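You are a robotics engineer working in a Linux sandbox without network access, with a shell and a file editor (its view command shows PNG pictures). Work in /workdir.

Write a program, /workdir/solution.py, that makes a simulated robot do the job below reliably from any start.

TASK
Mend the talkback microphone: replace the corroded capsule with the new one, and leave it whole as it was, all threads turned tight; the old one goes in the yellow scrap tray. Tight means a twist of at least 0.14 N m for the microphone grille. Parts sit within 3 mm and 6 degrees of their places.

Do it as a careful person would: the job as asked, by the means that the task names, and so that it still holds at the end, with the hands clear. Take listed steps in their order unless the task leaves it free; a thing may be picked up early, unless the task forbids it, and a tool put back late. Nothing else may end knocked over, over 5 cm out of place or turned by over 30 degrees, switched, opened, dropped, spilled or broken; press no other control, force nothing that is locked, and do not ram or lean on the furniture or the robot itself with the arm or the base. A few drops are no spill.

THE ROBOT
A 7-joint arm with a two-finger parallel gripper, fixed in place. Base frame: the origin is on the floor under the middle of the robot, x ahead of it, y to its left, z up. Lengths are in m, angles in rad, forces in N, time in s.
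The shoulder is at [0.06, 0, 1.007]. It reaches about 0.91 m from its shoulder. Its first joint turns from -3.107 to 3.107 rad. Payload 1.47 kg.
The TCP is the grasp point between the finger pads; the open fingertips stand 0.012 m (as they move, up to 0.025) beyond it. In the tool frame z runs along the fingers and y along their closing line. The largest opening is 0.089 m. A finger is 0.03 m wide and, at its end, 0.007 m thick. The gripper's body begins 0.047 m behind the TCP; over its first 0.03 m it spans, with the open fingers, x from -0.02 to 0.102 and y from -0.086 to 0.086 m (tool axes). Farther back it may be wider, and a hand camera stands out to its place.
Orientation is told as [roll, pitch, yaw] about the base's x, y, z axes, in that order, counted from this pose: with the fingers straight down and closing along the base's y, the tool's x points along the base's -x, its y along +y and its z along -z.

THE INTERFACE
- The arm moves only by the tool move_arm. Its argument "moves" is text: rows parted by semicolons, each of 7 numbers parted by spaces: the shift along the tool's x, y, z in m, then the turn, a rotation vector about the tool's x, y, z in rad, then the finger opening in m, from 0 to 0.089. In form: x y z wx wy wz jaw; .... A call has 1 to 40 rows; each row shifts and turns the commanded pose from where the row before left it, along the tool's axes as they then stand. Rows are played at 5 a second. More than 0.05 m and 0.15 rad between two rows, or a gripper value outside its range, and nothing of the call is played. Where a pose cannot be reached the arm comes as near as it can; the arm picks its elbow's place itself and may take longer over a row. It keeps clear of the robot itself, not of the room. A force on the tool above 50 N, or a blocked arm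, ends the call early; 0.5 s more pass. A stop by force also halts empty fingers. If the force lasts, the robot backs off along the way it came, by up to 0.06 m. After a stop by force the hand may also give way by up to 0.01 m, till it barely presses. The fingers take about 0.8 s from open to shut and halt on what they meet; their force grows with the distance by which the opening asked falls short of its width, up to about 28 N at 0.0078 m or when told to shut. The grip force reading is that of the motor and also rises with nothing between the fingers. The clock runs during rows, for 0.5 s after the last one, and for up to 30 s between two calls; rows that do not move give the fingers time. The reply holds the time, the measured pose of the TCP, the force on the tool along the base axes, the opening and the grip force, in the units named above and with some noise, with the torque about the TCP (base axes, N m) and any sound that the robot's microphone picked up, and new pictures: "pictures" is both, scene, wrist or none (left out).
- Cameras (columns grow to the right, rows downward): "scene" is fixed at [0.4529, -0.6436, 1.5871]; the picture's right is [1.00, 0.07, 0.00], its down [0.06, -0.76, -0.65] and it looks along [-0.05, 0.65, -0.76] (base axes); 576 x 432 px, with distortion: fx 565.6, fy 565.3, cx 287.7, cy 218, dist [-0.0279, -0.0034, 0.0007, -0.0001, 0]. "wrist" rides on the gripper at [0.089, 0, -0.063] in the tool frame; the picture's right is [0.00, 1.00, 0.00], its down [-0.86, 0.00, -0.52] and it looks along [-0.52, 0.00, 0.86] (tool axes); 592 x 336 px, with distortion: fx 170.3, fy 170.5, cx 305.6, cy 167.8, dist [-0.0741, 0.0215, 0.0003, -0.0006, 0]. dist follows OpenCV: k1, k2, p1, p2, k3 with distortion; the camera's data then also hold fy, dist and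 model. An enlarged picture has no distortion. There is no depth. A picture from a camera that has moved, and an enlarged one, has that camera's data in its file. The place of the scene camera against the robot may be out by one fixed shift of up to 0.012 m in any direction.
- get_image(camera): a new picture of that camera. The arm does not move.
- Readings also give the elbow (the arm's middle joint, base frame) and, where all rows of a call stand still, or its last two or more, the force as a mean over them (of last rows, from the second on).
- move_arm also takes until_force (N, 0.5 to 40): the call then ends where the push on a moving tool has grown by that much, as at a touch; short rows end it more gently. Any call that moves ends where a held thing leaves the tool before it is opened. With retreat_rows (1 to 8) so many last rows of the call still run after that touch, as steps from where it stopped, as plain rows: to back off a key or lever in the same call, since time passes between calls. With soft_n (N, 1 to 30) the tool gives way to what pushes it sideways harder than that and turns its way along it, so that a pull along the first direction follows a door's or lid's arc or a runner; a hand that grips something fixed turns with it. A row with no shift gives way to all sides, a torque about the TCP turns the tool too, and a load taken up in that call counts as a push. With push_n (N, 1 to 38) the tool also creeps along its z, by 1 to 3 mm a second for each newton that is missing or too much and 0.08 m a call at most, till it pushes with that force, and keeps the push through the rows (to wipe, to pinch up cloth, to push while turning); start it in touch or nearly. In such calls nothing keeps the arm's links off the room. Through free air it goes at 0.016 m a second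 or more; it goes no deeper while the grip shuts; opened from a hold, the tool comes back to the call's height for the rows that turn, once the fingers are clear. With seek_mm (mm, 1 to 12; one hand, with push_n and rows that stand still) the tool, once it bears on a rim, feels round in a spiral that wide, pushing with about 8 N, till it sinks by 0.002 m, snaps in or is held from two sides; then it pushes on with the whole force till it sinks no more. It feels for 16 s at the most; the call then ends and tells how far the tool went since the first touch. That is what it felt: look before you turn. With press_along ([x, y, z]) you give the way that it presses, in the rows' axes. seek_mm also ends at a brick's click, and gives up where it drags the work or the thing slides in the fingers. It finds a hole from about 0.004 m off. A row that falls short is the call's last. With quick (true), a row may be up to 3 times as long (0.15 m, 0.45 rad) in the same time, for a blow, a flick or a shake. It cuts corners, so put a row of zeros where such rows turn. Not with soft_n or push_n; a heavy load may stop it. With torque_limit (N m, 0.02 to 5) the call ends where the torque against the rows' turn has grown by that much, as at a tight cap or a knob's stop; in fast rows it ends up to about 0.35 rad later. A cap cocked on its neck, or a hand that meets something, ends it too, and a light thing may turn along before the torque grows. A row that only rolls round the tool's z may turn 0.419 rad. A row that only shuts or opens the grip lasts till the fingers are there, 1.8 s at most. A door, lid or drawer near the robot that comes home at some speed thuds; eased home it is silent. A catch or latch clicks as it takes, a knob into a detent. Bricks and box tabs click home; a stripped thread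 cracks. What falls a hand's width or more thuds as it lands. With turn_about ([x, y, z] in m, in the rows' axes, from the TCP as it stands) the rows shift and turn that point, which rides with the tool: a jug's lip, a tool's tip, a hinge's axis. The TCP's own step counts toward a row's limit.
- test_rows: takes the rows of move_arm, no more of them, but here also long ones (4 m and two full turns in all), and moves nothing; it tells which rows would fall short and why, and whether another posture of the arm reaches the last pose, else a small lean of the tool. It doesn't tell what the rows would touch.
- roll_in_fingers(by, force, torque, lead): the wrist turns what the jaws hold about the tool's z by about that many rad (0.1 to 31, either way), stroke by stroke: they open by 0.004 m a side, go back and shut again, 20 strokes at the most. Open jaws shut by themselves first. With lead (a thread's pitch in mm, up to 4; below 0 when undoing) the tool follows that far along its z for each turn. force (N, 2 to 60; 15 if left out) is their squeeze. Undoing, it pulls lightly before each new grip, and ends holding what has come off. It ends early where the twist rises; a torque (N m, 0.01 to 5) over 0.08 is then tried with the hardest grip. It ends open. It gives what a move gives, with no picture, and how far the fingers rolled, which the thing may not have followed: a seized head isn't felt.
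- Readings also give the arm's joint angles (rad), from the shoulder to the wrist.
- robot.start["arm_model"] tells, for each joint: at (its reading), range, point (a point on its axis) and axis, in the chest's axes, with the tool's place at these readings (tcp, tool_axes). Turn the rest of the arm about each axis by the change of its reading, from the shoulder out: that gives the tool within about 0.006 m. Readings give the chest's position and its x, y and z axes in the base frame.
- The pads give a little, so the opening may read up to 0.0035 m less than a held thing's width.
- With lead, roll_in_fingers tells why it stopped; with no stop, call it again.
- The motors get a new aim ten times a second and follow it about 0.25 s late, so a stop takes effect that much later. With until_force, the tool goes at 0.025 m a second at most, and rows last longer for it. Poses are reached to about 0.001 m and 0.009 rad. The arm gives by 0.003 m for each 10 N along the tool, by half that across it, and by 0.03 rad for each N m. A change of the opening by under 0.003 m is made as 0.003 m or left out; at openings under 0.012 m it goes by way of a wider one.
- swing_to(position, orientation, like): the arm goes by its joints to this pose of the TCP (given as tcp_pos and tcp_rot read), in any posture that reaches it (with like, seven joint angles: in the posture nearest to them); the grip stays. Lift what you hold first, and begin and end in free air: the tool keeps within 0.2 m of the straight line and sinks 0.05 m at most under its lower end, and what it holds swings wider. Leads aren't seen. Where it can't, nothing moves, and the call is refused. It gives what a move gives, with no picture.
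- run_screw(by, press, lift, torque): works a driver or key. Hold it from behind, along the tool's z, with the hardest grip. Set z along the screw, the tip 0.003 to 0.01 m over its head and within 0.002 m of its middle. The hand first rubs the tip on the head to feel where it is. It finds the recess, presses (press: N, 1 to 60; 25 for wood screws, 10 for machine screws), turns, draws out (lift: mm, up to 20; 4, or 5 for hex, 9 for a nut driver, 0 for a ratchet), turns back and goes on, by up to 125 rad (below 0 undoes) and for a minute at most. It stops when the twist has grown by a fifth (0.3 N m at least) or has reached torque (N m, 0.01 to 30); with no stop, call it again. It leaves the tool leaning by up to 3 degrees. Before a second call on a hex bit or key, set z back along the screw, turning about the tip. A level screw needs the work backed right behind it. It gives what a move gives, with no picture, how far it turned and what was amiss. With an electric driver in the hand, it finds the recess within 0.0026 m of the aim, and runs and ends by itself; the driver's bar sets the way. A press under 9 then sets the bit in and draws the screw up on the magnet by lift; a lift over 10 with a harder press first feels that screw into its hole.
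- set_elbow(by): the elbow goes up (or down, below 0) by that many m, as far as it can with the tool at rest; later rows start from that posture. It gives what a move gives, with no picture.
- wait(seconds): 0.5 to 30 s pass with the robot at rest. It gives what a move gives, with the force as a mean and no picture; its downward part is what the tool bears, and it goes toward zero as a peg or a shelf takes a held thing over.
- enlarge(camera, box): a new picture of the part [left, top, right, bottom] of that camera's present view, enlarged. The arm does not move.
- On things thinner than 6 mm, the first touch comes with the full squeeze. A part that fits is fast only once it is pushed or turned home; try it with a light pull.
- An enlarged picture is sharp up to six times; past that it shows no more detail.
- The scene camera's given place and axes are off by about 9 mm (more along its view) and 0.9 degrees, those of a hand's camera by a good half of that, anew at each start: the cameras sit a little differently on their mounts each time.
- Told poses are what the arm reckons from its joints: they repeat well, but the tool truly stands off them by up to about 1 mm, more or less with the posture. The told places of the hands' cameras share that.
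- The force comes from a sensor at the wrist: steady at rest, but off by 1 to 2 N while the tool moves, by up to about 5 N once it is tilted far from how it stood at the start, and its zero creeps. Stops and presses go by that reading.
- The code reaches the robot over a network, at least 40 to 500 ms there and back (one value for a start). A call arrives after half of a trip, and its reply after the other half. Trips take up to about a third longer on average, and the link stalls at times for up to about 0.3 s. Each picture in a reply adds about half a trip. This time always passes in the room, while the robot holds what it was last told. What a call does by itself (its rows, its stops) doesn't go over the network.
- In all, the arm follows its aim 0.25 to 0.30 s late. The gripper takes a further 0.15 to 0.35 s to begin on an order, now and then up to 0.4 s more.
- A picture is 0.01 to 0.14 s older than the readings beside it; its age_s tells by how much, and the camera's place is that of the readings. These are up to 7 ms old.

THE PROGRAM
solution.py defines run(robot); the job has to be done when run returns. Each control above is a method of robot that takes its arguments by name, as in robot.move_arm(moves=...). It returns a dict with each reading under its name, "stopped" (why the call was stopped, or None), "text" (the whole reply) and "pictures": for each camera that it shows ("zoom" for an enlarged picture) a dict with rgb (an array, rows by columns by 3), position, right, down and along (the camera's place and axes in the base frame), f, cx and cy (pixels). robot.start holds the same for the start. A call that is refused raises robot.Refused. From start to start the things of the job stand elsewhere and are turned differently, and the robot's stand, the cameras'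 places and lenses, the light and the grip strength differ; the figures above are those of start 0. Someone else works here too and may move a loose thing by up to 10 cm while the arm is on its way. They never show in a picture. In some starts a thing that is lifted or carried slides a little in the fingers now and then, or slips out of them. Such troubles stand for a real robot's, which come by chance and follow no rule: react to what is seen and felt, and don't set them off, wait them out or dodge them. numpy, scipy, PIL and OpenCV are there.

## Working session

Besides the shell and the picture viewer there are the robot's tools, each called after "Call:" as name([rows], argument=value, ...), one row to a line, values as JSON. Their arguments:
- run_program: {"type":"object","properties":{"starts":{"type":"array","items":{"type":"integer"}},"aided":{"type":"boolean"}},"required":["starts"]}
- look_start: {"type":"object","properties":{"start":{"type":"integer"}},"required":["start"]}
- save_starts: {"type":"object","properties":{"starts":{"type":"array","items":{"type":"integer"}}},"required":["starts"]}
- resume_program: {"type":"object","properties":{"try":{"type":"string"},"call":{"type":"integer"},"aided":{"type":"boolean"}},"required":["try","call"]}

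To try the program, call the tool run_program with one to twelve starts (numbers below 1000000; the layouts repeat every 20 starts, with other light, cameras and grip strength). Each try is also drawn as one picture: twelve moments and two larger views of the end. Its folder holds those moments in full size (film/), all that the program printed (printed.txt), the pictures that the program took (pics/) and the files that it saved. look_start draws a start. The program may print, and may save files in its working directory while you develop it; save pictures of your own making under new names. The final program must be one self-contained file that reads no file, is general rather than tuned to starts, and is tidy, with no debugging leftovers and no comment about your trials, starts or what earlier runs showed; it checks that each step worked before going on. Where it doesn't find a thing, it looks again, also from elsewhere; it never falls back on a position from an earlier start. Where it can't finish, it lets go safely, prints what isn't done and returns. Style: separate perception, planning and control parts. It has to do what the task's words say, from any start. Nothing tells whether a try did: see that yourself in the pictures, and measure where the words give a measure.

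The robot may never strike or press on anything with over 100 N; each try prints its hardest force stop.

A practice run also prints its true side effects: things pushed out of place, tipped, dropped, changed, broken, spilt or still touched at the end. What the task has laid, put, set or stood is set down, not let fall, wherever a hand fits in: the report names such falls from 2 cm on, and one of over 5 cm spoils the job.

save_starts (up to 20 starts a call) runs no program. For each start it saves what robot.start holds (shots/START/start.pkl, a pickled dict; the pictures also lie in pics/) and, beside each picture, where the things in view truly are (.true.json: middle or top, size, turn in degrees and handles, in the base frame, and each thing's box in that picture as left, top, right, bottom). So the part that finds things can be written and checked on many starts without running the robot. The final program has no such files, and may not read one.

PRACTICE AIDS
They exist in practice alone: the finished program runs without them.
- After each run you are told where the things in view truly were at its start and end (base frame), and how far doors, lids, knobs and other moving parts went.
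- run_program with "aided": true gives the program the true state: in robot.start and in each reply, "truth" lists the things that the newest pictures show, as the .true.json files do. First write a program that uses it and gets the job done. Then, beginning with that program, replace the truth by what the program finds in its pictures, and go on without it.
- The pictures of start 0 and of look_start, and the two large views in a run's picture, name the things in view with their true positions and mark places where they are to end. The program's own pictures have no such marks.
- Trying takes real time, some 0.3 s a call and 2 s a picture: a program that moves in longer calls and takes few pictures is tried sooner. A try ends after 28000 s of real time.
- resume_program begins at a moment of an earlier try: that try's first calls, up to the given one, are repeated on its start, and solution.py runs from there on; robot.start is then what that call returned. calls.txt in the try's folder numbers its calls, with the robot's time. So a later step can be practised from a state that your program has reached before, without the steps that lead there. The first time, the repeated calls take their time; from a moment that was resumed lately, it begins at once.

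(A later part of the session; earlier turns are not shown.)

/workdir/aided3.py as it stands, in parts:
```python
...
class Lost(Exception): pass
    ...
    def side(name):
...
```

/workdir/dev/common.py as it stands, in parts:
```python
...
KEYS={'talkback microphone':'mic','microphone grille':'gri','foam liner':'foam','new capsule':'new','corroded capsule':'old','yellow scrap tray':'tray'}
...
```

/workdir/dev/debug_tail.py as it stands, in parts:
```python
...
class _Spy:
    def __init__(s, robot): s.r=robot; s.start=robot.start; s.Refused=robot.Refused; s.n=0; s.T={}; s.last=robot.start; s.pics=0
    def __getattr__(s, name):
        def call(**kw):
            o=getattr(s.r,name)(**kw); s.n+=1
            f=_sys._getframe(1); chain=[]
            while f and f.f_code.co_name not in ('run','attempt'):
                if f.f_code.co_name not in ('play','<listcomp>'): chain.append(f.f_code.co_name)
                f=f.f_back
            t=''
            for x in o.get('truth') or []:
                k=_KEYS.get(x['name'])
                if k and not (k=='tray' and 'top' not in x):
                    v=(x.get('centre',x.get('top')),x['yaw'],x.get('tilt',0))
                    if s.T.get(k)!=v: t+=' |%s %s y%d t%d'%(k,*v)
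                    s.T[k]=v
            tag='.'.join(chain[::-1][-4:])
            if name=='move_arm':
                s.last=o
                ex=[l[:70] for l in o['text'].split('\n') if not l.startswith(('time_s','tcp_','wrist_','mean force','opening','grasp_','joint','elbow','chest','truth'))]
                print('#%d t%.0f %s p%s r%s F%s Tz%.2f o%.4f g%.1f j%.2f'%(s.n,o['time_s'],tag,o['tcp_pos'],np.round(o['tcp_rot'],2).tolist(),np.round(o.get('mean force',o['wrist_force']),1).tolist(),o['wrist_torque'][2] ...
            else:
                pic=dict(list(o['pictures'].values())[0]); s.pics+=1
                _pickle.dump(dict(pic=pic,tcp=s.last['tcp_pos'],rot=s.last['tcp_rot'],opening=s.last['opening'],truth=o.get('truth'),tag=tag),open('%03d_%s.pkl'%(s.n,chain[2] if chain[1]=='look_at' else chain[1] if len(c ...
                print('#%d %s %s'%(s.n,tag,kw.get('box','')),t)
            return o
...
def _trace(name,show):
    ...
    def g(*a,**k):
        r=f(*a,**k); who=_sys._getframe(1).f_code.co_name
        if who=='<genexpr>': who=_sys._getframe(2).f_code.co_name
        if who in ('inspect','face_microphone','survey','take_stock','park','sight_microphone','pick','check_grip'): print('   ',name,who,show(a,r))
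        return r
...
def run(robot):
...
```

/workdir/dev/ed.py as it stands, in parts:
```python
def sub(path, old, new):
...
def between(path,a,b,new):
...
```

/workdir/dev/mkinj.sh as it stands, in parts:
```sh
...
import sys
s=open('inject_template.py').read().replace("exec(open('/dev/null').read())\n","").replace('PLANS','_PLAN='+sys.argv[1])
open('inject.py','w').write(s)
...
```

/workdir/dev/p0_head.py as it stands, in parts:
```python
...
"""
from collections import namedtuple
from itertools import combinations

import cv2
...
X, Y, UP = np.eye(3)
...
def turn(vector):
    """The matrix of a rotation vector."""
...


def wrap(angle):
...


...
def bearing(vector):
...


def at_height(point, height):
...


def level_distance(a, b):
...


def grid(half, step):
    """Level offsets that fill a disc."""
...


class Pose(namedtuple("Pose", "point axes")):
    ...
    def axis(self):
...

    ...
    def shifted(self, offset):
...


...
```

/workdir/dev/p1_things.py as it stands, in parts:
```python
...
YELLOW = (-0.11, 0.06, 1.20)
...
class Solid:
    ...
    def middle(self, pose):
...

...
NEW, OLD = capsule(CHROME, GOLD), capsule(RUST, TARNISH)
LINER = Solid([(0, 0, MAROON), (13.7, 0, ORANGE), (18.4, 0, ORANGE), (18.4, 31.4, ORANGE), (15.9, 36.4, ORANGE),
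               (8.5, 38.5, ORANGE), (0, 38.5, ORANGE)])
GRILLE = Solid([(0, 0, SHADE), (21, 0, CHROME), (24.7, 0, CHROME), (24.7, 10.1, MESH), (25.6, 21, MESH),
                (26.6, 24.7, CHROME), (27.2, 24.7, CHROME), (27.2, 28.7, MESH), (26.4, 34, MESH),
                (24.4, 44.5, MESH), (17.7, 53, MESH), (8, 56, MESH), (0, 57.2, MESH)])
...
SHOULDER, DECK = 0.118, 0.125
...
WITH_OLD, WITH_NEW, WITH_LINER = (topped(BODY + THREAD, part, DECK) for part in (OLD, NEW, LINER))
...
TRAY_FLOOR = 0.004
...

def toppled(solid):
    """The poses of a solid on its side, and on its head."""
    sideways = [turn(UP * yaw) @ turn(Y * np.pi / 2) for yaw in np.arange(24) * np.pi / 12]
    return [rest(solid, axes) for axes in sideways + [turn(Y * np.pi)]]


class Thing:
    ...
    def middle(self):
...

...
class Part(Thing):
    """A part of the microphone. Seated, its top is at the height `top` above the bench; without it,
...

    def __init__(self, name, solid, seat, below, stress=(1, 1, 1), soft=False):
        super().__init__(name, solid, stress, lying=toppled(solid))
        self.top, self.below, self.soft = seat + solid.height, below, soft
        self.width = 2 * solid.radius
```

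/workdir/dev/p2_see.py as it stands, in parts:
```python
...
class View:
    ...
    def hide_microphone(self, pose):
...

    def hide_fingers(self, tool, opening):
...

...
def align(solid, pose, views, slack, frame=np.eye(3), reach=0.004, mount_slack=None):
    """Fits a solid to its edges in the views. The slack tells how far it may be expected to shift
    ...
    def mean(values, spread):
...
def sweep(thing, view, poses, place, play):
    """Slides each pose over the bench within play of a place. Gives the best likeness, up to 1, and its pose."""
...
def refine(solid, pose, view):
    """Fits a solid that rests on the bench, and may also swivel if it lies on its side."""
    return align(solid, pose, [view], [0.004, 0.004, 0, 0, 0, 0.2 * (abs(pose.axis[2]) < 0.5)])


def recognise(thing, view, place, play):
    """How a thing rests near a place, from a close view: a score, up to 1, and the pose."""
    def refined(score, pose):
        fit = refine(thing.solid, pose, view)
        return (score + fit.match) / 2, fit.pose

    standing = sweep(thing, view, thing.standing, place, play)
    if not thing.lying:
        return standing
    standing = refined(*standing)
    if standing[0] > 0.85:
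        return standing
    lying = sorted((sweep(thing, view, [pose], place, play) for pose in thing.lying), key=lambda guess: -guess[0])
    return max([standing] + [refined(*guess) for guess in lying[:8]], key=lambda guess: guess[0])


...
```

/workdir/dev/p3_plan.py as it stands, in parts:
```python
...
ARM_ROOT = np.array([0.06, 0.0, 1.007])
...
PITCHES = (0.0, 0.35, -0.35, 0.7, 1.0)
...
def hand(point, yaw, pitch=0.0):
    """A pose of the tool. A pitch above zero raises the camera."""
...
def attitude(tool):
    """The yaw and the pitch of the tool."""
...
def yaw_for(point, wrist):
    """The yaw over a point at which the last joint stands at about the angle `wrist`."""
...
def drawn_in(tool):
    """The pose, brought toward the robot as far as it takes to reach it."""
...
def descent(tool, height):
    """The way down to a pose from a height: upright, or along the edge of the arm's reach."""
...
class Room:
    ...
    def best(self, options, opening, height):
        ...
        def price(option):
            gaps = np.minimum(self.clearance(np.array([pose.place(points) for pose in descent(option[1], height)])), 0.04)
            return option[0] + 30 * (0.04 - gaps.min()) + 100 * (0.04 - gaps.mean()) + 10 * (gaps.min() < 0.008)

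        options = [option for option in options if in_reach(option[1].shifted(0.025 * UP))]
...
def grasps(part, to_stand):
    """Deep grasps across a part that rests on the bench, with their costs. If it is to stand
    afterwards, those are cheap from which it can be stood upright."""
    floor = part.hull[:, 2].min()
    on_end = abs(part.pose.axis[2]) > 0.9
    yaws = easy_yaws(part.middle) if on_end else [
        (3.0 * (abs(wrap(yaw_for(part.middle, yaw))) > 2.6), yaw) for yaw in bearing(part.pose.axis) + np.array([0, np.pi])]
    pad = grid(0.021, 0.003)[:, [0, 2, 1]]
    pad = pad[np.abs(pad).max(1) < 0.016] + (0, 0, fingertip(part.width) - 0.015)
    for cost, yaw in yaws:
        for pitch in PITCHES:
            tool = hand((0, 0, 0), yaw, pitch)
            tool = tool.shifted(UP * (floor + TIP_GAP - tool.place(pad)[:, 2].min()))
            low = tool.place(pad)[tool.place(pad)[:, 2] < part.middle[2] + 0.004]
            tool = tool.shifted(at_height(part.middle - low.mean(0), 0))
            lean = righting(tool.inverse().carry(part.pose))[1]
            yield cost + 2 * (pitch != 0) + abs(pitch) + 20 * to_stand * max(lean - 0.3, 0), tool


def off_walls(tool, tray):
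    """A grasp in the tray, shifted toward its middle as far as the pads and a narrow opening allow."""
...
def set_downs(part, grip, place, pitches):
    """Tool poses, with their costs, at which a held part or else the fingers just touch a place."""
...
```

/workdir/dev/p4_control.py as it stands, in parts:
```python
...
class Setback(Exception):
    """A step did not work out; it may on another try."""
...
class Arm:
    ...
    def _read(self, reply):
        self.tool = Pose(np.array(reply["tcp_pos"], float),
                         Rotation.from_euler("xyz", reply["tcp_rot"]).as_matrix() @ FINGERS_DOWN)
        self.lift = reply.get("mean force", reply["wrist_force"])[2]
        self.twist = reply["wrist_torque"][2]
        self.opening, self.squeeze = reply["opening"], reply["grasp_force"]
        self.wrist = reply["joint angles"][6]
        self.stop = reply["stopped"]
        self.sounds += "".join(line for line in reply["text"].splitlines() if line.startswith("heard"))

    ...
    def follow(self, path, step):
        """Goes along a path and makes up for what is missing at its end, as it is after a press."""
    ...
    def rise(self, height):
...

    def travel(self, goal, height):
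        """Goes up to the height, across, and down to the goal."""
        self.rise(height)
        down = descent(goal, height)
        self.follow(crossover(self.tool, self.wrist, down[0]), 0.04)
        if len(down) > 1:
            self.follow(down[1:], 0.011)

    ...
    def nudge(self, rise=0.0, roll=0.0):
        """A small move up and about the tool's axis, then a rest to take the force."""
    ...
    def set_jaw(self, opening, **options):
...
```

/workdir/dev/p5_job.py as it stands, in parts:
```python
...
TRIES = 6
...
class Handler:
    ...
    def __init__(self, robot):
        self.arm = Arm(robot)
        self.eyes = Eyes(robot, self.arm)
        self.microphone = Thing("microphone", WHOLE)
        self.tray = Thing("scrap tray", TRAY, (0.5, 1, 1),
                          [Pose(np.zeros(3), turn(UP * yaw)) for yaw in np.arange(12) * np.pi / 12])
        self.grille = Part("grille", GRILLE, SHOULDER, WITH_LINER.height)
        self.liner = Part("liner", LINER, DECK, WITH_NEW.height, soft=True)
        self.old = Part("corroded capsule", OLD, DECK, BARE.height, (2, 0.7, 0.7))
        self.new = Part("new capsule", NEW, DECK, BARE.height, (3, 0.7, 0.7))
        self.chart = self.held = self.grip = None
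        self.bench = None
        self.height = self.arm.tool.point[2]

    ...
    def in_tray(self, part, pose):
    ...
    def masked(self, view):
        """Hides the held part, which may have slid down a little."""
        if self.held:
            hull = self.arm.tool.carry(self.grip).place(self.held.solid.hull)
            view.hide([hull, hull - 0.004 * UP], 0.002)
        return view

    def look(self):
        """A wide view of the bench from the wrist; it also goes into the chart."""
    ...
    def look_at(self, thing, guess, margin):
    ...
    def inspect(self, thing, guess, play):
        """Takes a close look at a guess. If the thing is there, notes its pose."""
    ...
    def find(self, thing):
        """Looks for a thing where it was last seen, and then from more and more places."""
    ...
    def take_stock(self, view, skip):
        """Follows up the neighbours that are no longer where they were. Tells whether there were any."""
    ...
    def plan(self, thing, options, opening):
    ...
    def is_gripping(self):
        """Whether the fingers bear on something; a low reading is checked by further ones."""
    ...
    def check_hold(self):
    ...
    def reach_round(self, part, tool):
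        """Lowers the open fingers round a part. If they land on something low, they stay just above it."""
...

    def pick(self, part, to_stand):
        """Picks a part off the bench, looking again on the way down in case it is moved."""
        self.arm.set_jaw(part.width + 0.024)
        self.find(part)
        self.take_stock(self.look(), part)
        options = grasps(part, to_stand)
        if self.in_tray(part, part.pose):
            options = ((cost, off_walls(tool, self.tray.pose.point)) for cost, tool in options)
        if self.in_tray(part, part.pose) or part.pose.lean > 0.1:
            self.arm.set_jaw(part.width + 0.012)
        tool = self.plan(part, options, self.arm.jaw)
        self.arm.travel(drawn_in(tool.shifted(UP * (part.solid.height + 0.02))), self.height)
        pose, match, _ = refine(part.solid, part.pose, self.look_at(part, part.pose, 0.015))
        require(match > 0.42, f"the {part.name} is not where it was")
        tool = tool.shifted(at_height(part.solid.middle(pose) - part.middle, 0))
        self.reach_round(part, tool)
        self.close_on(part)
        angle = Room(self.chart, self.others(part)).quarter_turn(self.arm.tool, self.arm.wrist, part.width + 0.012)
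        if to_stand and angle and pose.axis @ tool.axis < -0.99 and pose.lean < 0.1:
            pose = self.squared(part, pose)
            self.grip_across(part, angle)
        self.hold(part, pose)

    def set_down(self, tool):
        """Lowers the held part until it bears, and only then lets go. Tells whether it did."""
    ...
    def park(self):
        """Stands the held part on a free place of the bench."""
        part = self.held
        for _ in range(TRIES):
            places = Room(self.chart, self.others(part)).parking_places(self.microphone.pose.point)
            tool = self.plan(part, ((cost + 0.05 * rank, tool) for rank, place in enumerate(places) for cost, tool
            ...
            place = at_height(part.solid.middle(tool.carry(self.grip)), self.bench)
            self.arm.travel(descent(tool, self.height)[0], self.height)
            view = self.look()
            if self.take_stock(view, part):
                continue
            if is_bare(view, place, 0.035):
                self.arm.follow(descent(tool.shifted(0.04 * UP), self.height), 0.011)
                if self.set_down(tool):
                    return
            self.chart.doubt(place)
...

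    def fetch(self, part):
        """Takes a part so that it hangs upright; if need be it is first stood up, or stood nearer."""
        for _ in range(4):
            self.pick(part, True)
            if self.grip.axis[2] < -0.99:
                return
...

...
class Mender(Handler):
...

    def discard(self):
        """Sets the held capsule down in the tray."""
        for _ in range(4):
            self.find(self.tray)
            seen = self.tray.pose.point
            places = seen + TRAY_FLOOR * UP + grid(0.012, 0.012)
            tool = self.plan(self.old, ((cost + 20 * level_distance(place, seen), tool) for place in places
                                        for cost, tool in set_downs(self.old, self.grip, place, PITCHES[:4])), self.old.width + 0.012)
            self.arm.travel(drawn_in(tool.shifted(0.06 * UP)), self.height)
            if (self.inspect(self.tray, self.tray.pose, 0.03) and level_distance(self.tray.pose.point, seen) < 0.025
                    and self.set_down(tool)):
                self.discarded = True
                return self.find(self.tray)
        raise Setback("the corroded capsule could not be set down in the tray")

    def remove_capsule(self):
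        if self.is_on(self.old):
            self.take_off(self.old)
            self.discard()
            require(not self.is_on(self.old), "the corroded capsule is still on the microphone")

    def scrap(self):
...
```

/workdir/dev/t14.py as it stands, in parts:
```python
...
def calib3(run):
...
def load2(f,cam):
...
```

```bash
cd /workdir/dev; cat > /tmp/e.py <<'EOF'
from ed import *
# posture
sub('h','from collections import namedtuple\n','from collections import namedtuple\nfrom contextlib import suppress\n')
sub('c','''        self.wrist = reply["joint angles"][6]
''','''        self.shoulder, *_, self.wrist = reply["joint angles"]
''')
sub('c','''    def travel(self, goal, height):
        """Goes up to the height, across, and down to the goal."""
        self.rise(height)
''','''    def raise_elbow(self, height):
        """Swings the elbow up if it stands far out to one side, where the first joint may run out."""
        ahead = bearing(self.tool.point - ARM_ROOT)
        if abs(wrap(self.shoulder - ahead)) > 1.2:
            self.rise(height + 0.1)
            point = self.tool.point
            wrist = np.clip(wrap(yaw_for(point, attitude(self.tool)[0])), -2.4, 2.4)
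            with suppress(self.robot.Refused):
                self._read(self.robot.swing_to(position=point.tolist(), orientation=[0, 0, wrap(yaw_for(point, wrist))],
                                               like=[ahead, -0.2, 0, 1.6, 0, 1.6, wrist]))

    def travel(self, goal, height):
        """Goes up to the height, across, and down to the goal."""
        self.raise_elbow(height)
        self.rise(height)
''')
# toppled poses
sub('t','''def toppled(solid):
    """The poses of a solid on its side, and on its head."""
    sideways = [turn(UP * yaw) @ turn(Y * np.pi / 2) for yaw in np.arange(24) * np.pi / 12]
''','''def toppled(solid, leans):
    """The poses of a solid tipped over by each of the leans, and on its head."""
    sideways = [turn(UP * yaw) @ turn(Y * lean) for lean in leans for yaw in np.arange(24) * np.pi / 12]
''')
sub('t','''    def __init__(self, name, solid, seat, below, stress=(1, 1, 1), soft=False):
        super().__init__(name, solid, stress, lying=toppled(solid))
''','''    def __init__(self, name, solid, seat, below, stress=(1, 1, 1), soft=False, domed=False):
        super().__init__(name, solid, stress, lying=toppled(solid, np.radians([90, 120, 150] if domed else [90])))
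''')
sub('j','Part("grille", GRILLE, SHOULDER, WITH_LINER.height)','Part("grille", GRILLE, SHOULDER, WITH_LINER.height, domed=True)')
sub('s','''    """Fits a solid that rests on the bench, and may also swivel if it lies on its side."""
    return align(solid, pose, [view], [0.004, 0.004, 0, 0, 0, 0.2 * (abs(pose.axis[2]) < 0.5)])
''','''    """Fits a solid that rests on the bench. It may swivel if it is toppled, and rock if it is on its dome."""
    swivel, rock = 0.2 * (pose.lean > 1), 0.15 * (pose.lean > 1.7)
    return align(solid, pose, [view], [0.004, 0.004, 0, rock, rock, swivel])
''')
sub('s','for guess in lying[:8]]','for guess in lying[:24]]')
sub('p','on_end = abs(part.pose.axis[2]) > 0.9\n','on_end = abs(part.pose.axis[2]) > 0.98\n')
# price
sub('p','''            return option[0] + 30 * (0.04 - gaps.min()) + 100 * (0.04 - gaps.mean()) + 10 * (gaps.min() < 0.008)
''','''            brushes, bumps = gaps.min() < 0.004, gaps[:, points[:, 2] < -0.01].min() < 0.004
            return (option[0] + 30 * (0.04 - gaps.min()) + 100 * (0.04 - gaps.mean()) + 0.7 * (gaps.min() < 0.008)
                    + 10 * brushes + 60 * bumps)
''')
# pick
between('j','    def pick(self, part, to_stand):','        self.reach_round(part, tool)','''    def approach(self, part, to_stand):
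        """Brings the open fingers close over a part and looks again, in case it was moved or mistaken.
        Gives the part's pose and the grasp."""
        for _ in range(3):
            options = grasps(part, to_stand)
            if self.in_tray(part, part.pose):
                options = ((cost, off_walls(tool, self.tray.pose.point)) for cost, tool in options)
            if self.in_tray(part, part.pose) or part.pose.lean > 0.1:
                self.arm.set_jaw(part.width + 0.012)
            tool = self.plan(part, options, self.arm.jaw)
            self.arm.travel(drawn_in(tool.shifted(UP * (part.solid.height + 0.02))), self.height)
            pose, match, _ = refine(part.solid, part.pose, self.look_at(part, part.pose, 0.015))
            if match > 0.42:
                return pose, tool.shifted(at_height(part.solid.middle(pose) - part.middle, 0))
            if not self.inspect(part, part.pose, 0.02):
                break
        raise Setback(f"the {part.name} is not where it was")

    def pick(self, part, to_stand):
        """Picks a part off the bench."""
        self.arm.set_jaw(part.width + 0.024)
        self.find(part)
        self.take_stock(self.look(), part)
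        pose, tool = self.approach(part, to_stand)
''')
# park
sub('j','''            self.arm.travel(descent(tool, self.height)[0], self.height)
            view = self.look()
''','''            self.arm.travel(drawn_in(hand(at_height(place, self.height), attitude(tool)[0])), self.height)
            view = self.look()
''')
sub('j','''                self.arm.follow(descent(tool.shifted(0.04 * UP), self.height), 0.011)
''','''                self.arm.travel(drawn_in(tool.shifted(0.04 * UP)), self.height)
''')
sub('j','''        for _ in range(4):
            self.pick(part, True)''','''        for _ in range(TRIES):
            self.pick(part, True)''')
sub('j','''        if self.held:
            if self.is_gripping():
''','''        if self.held:
            self.arm.nudge()
            if self.is_gripping():
''')
# discard
between('j','    def discard(self):','    def remove_capsule','''    def discard(self):
        """Sets the held capsule down in the tray, after two looks that agree on where the tray is."""
        seen = None
        for _ in range(4):
            self.check_hold()
            self.find(self.tray)
            steady = seen is not None and level_distance(self.tray.pose.point, seen) < 0.01
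            seen = self.tray.pose.point
            places = seen + TRAY_FLOOR * UP + grid(0.012, 0.012)
            options = ((cost + 20 * level_distance(place, seen), tool) for place in places
                       for cost, tool in set_downs(self.old, self.grip, place, PITCHES[:4]))
            tool = self.plan(self.old, options, self.old.width + 0.012)
            self.arm.travel(drawn_in(tool.shifted(0.06 * UP)), self.height)
            if not steady and self.inspect(self.tray, self.tray.pose, 0.03):
                steady = level_distance(self.tray.pose.point, seen) < 0.025
            if steady and self.set_down(tool):
                self.discarded = True
                return self.find(self.tray)
        raise Setback("the corroded capsule could not be set down in the tray")

''')
EOF
PYTHONPATH=. python3 /tmp/e.py
sed -i "s/'sight_microphone','pick','check_grip'/'sight_microphone','approach','check_grip'/; s/o\['joint angles'\]\[6\]),ex/o['joint angles'][6])+' s%.1f'%o['joint angles'][0],ex/" debug_tail.py inject_template.py
python3 - <<'EOF'
for f in ('debug_tail.py','inject_template.py'):
    s=open(f).read()
    s=s.replace("if name=='move_arm':\n                s.last=o","if name in ('move_arm','swing_to'):\n                s.last=o")
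    open(f,'w').write(s)
EOF
cat > t17.py <<'EOF'
from t14 import *
import re,sys
from multiprocessing import Pool
PARTS={'grille':('gri',Part("grille", GRILLE, SHOULDER, 0,domed=True)),'liner':('foam',Part("liner", LINER, DECK, 0, soft=True)),'corroded capsule':('old',Part("old", OLD, DECK, 0, (2, 0.7, 0.7))),'new capsule':('new',Part("new", NEW, DECK, 0, (3, 0.7, 0.7)))}
def job(run):
    out=[]
    cam=calib3(run); L=open(run+'/log.txt').read().split('\n')
    for a,b in zip(L,L[1:]):
        m=re.match(r'\s+recognise inspect (grille|liner|corroded capsule|new capsule) ([0-9.]+) \[ *(\S+) +(\S+) +(\S+)\s*\]',b)
        if not m: continue
        key,part=PARTS[m[1]]; n=int(a.split()[0][1:])
        v=load2(glob.glob('%s/%03d_*.pkl'%(run,n))[0],cam); v.hide_fingers(v.tool,v.opening); v.hide_microphone(cam.mic)
        t=[x for x in v.raw if KEYS.get(x['name'])==key]; g=np.array([float(m[3]),float(m[4]),0])
        near=t and level_distance(t[0]['centre'],g)<0.025
        tray=[x for x in v.raw if KEYS.get(x['name'])=='tray' and 'top' in x]
        lvl=cam.mic.point[2]
        if tray and level_distance(tray[0]['top'],g)<0.04: v.ground=YELLOW; lvl+=0.004
        place=at_height(g+[0.003,-0.002,0],lvl)
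        s,p=recognise(part,v,place,0.025)
        st=sweep(part,v,part.standing,place,0.025); st=(st[0]+refine(part.solid,st[1],v).match)/2
        if near: out.append('%s %d %s t%d -> %.2f lean %.0f err %.1f (standing %.2f) %s'%(run[-12:],n,key,t[0].get('tilt',0),s,np.degrees(p.lean),1000*level_distance(part.solid.middle(p),t[0]['centre']),st,'OK' if abs(np.degrees(p.lean)-t[0].get('tilt',0))<12 else 'WRONG'))
        else: out.append('%s %d %s absent -> %.2f lean %.0f %s'%(run[-12:],n,key,s,np.degrees(p.lean),'FALSE' if s>0.45 else 'OK'))
    return out
if __name__=='__main__':
    runs=sorted(r for r in glob.glob('/workdir/runs/03[12]_*'))
    with Pool(8) as p: R=sum(p.map(job,runs),[])
    open('/workdir/tmp/t17.txt','w').write('\n'.join(R))
    print(len(R)); print('\n'.join(r for r in R if not r.endswith('OK') or (' t0 ' not in r and 'absent' not in r)))
EOF
nproc; time OMP_NUM_THREADS=1 python3 t17.py
```

```text
2
280
031_start260 124 old t90 -> 0.55 lean 90 err 2.1 (standing 0.25) OK
031_start260 150 old t90 -> 0.70 lean 90 err 1.9 (standing 0.28) OK
031_start261 200 new t90 -> 0.68 lean 90 err 1.3 (standing 0.08) OK
031_start262 188 foam t180 -> 0.93 lean 179 err 1.3 (standing 0.71) OK
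031_start262 248 foam t180 -> 0.98 lean 180 err 0.7 (standing 0.72) OK
031_start262 326 foam t180 -> 0.97 lean 180 err 1.4 (standing 0.75) OK
031_start262 346 foam t180 -> 0.94 lean 179 err 1.6 (standing 0.70) OK
031_start262 414 foam t180 -> 0.97 lean 180 err 1.8 (standing 0.73) OK
031_start263 360 gri absent -> 0.48 lean 90 FALSE
031_start263 433 gri absent -> 0.47 lean 90 FALSE
031_start263 497 gri absent -> 0.48 lean 90 FALSE
031_start263 567 gri absent -> 0.48 lean 90 FALSE
031_start263 637 gri absent -> 0.47 lean 90 FALSE
031_start264 277 gri t90 -> 0.66 lean 90 err 0.4 (standing 0.43) OK
031_start264 279 gri t90 -> 0.59 lean 90 err 0.8 (standing 0.38) OK
031_start264 284 gri t90 -> 0.68 lean 90 err 0.3 (standing 0.50) OK
031_start264 302 gri t90 -> 0.70 lean 90 err 0.3 (standing 0.51) OK
031_start264 320 gri t90 -> 0.68 lean 90 err 0.4 (standing 0.52) OK
031_start264 336 gri t90 -> 0.70 lean 90 err 0.5 (standing 0.52) OK
031_start264 354 gri t90 -> 0.69 lean 90 err 0.3 (standing 0.55) OK
031_start265 127 old t90 -> 0.84 lean 90 err 0.8 (standing 0.31) OK
031_start265 130 old t90 -> 0.89 lean 90 err 0.1 (standing 0.36) OK
031_start266 248 foam t90 -> 0.97 lean 90 err 1.9 (standing 0.53) OK
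032_start264 243 gri t147 -> 0.75 lean 147 err 1.3 (standing 0.36) OK
032_start264 260 gri t147 -> 0.75 lean 146 err 1.5 (standing 0.33) OK
032_start264 277 gri t147 -> 0.75 lean 147 err 1.4 (standing 0.33) OK
032_start264 294 gri t147 -> 0.74 lean 146 err 2.0 (standing 0.33) OK
032_start264 311 gri t147 -> 0.74 lean 146 err 1.9 (standing 0.33) OK
032_start268 176 new t90 -> 0.58 lean 90 err 1.1 (standing 0.15) OK
032_start270 242 gri t90 -> 0.59 lean 90 err 1.1 (standing 0.55) OK
032_start270 258 gri t90 -> 0.68 lean 90 err 1.2 (standing 0.54) OK
032_start270 278 gri t90 -> 0.65 lean 90 err 1.1 (standing 0.53) OK
032_start270 298 gri t90 -> 0.67 lean 90 err 1.8 (standing 0.55) OK
032_start270 318 gri t90 -> 0.67 lean 90 err 1.5 (standing 0.51) OK
032_start272 298 gri t90 -> 0.73 lean 90 err 1.3 (standing 0.65) OK
032_start272 314 gri t90 -> 0.63 lean 90 err 1.2 (standing 0.62) OK
032_start272 330 gri t90 -> 0.64 lean 90 err 1.4 (standing 0.61) OK
032_start273 133 old t90 -> 0.80 lean 90 err 1.4 (standing 0.31) OK
032_start273 136 old t90 -> 0.84 lean 90 err 1.0 (standing 0.27) OK
032_start274 271 gri absent -> 0.86 lean 0 FALSE
real	2m55.679s
user	4m4.505s
sys	0m1.159s
```

```bash
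cd /workdir && ls dev runs | head -100 && wc -l dev/p[0-9]_*.py && cat build.sh dev/mkinj.sh
```

```text
dev:
bundle.py
col.py
common.py
debug_tail.py
ed.py
exp1.py
exp2.py
exp3.py
good_v1.py
inject.py
inject_template.py
mkinj.sh
p0_head.py
p1_things.py
p2_see.py
p3_plan.py
p4_control.py
p5_job.py
t1.py
t10.py
t11.py
t12.py
t13.py
t14.py
t15.py
t16.py
t17.py
t2.py
t3.py
t4.py
t5.py
t6.py
t7.py
t8.py
t9.py

runs:
002_start3
003_start3
004_start3
005_start3
006_start3
007_start3
008_start3
009_start3
010_start3
011_start3
012_start0
013_start0
014_start106
014_start129
014_start21
014_start42
014_start64
014_start85
015_start64
016_start150
016_start153
016_start167
016_start171
016_start172
016_start174
016_start176
016_start179
017_start200
017_start201
017_start216
018_start200
019_start220
019_start221
019_start222
019_start223
019_start231
019_start236
020_start224
020_start225
020_start227
020_start228
020_start229
020_start230
020_start232
020_start233
021_start226
021_start233
021_start234
021_start235
021_start237
021_start238
021_start239
021_start241
022_start302
022_start303
023_start304
023_start305
023_start306
023_start307
023_start308
023_start309
023_start310
   86 dev/p0_head.py
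  161 dev/p1_things.py
  401 dev/p2_see.py
  181 dev/p3_plan.py
  157 dev/p4_control.py
  632 dev/p5_job.py
 1618 total
#!/bin/bash
cd /workdir
cat dev/p[0-9]_*.py > solution.py
for x in "$@"; do cat dev/$x.py >> solution.py; done
python -m py_compile solution.py && wc -l solution.py
#!/bin/bash
# mkinj.sh 'python dict'
cd /workdir/dev; python3 - "$1" <<'P'
import sys
s=open('inject_template.py').read().replace("exec(open('/dev/null').read())\n","").replace('PLANS','_PLAN='+sys.argv[1])
open('inject.py','w').write(s)
P
cd ..; ./build.sh inject; python3 -c "import solution"
```

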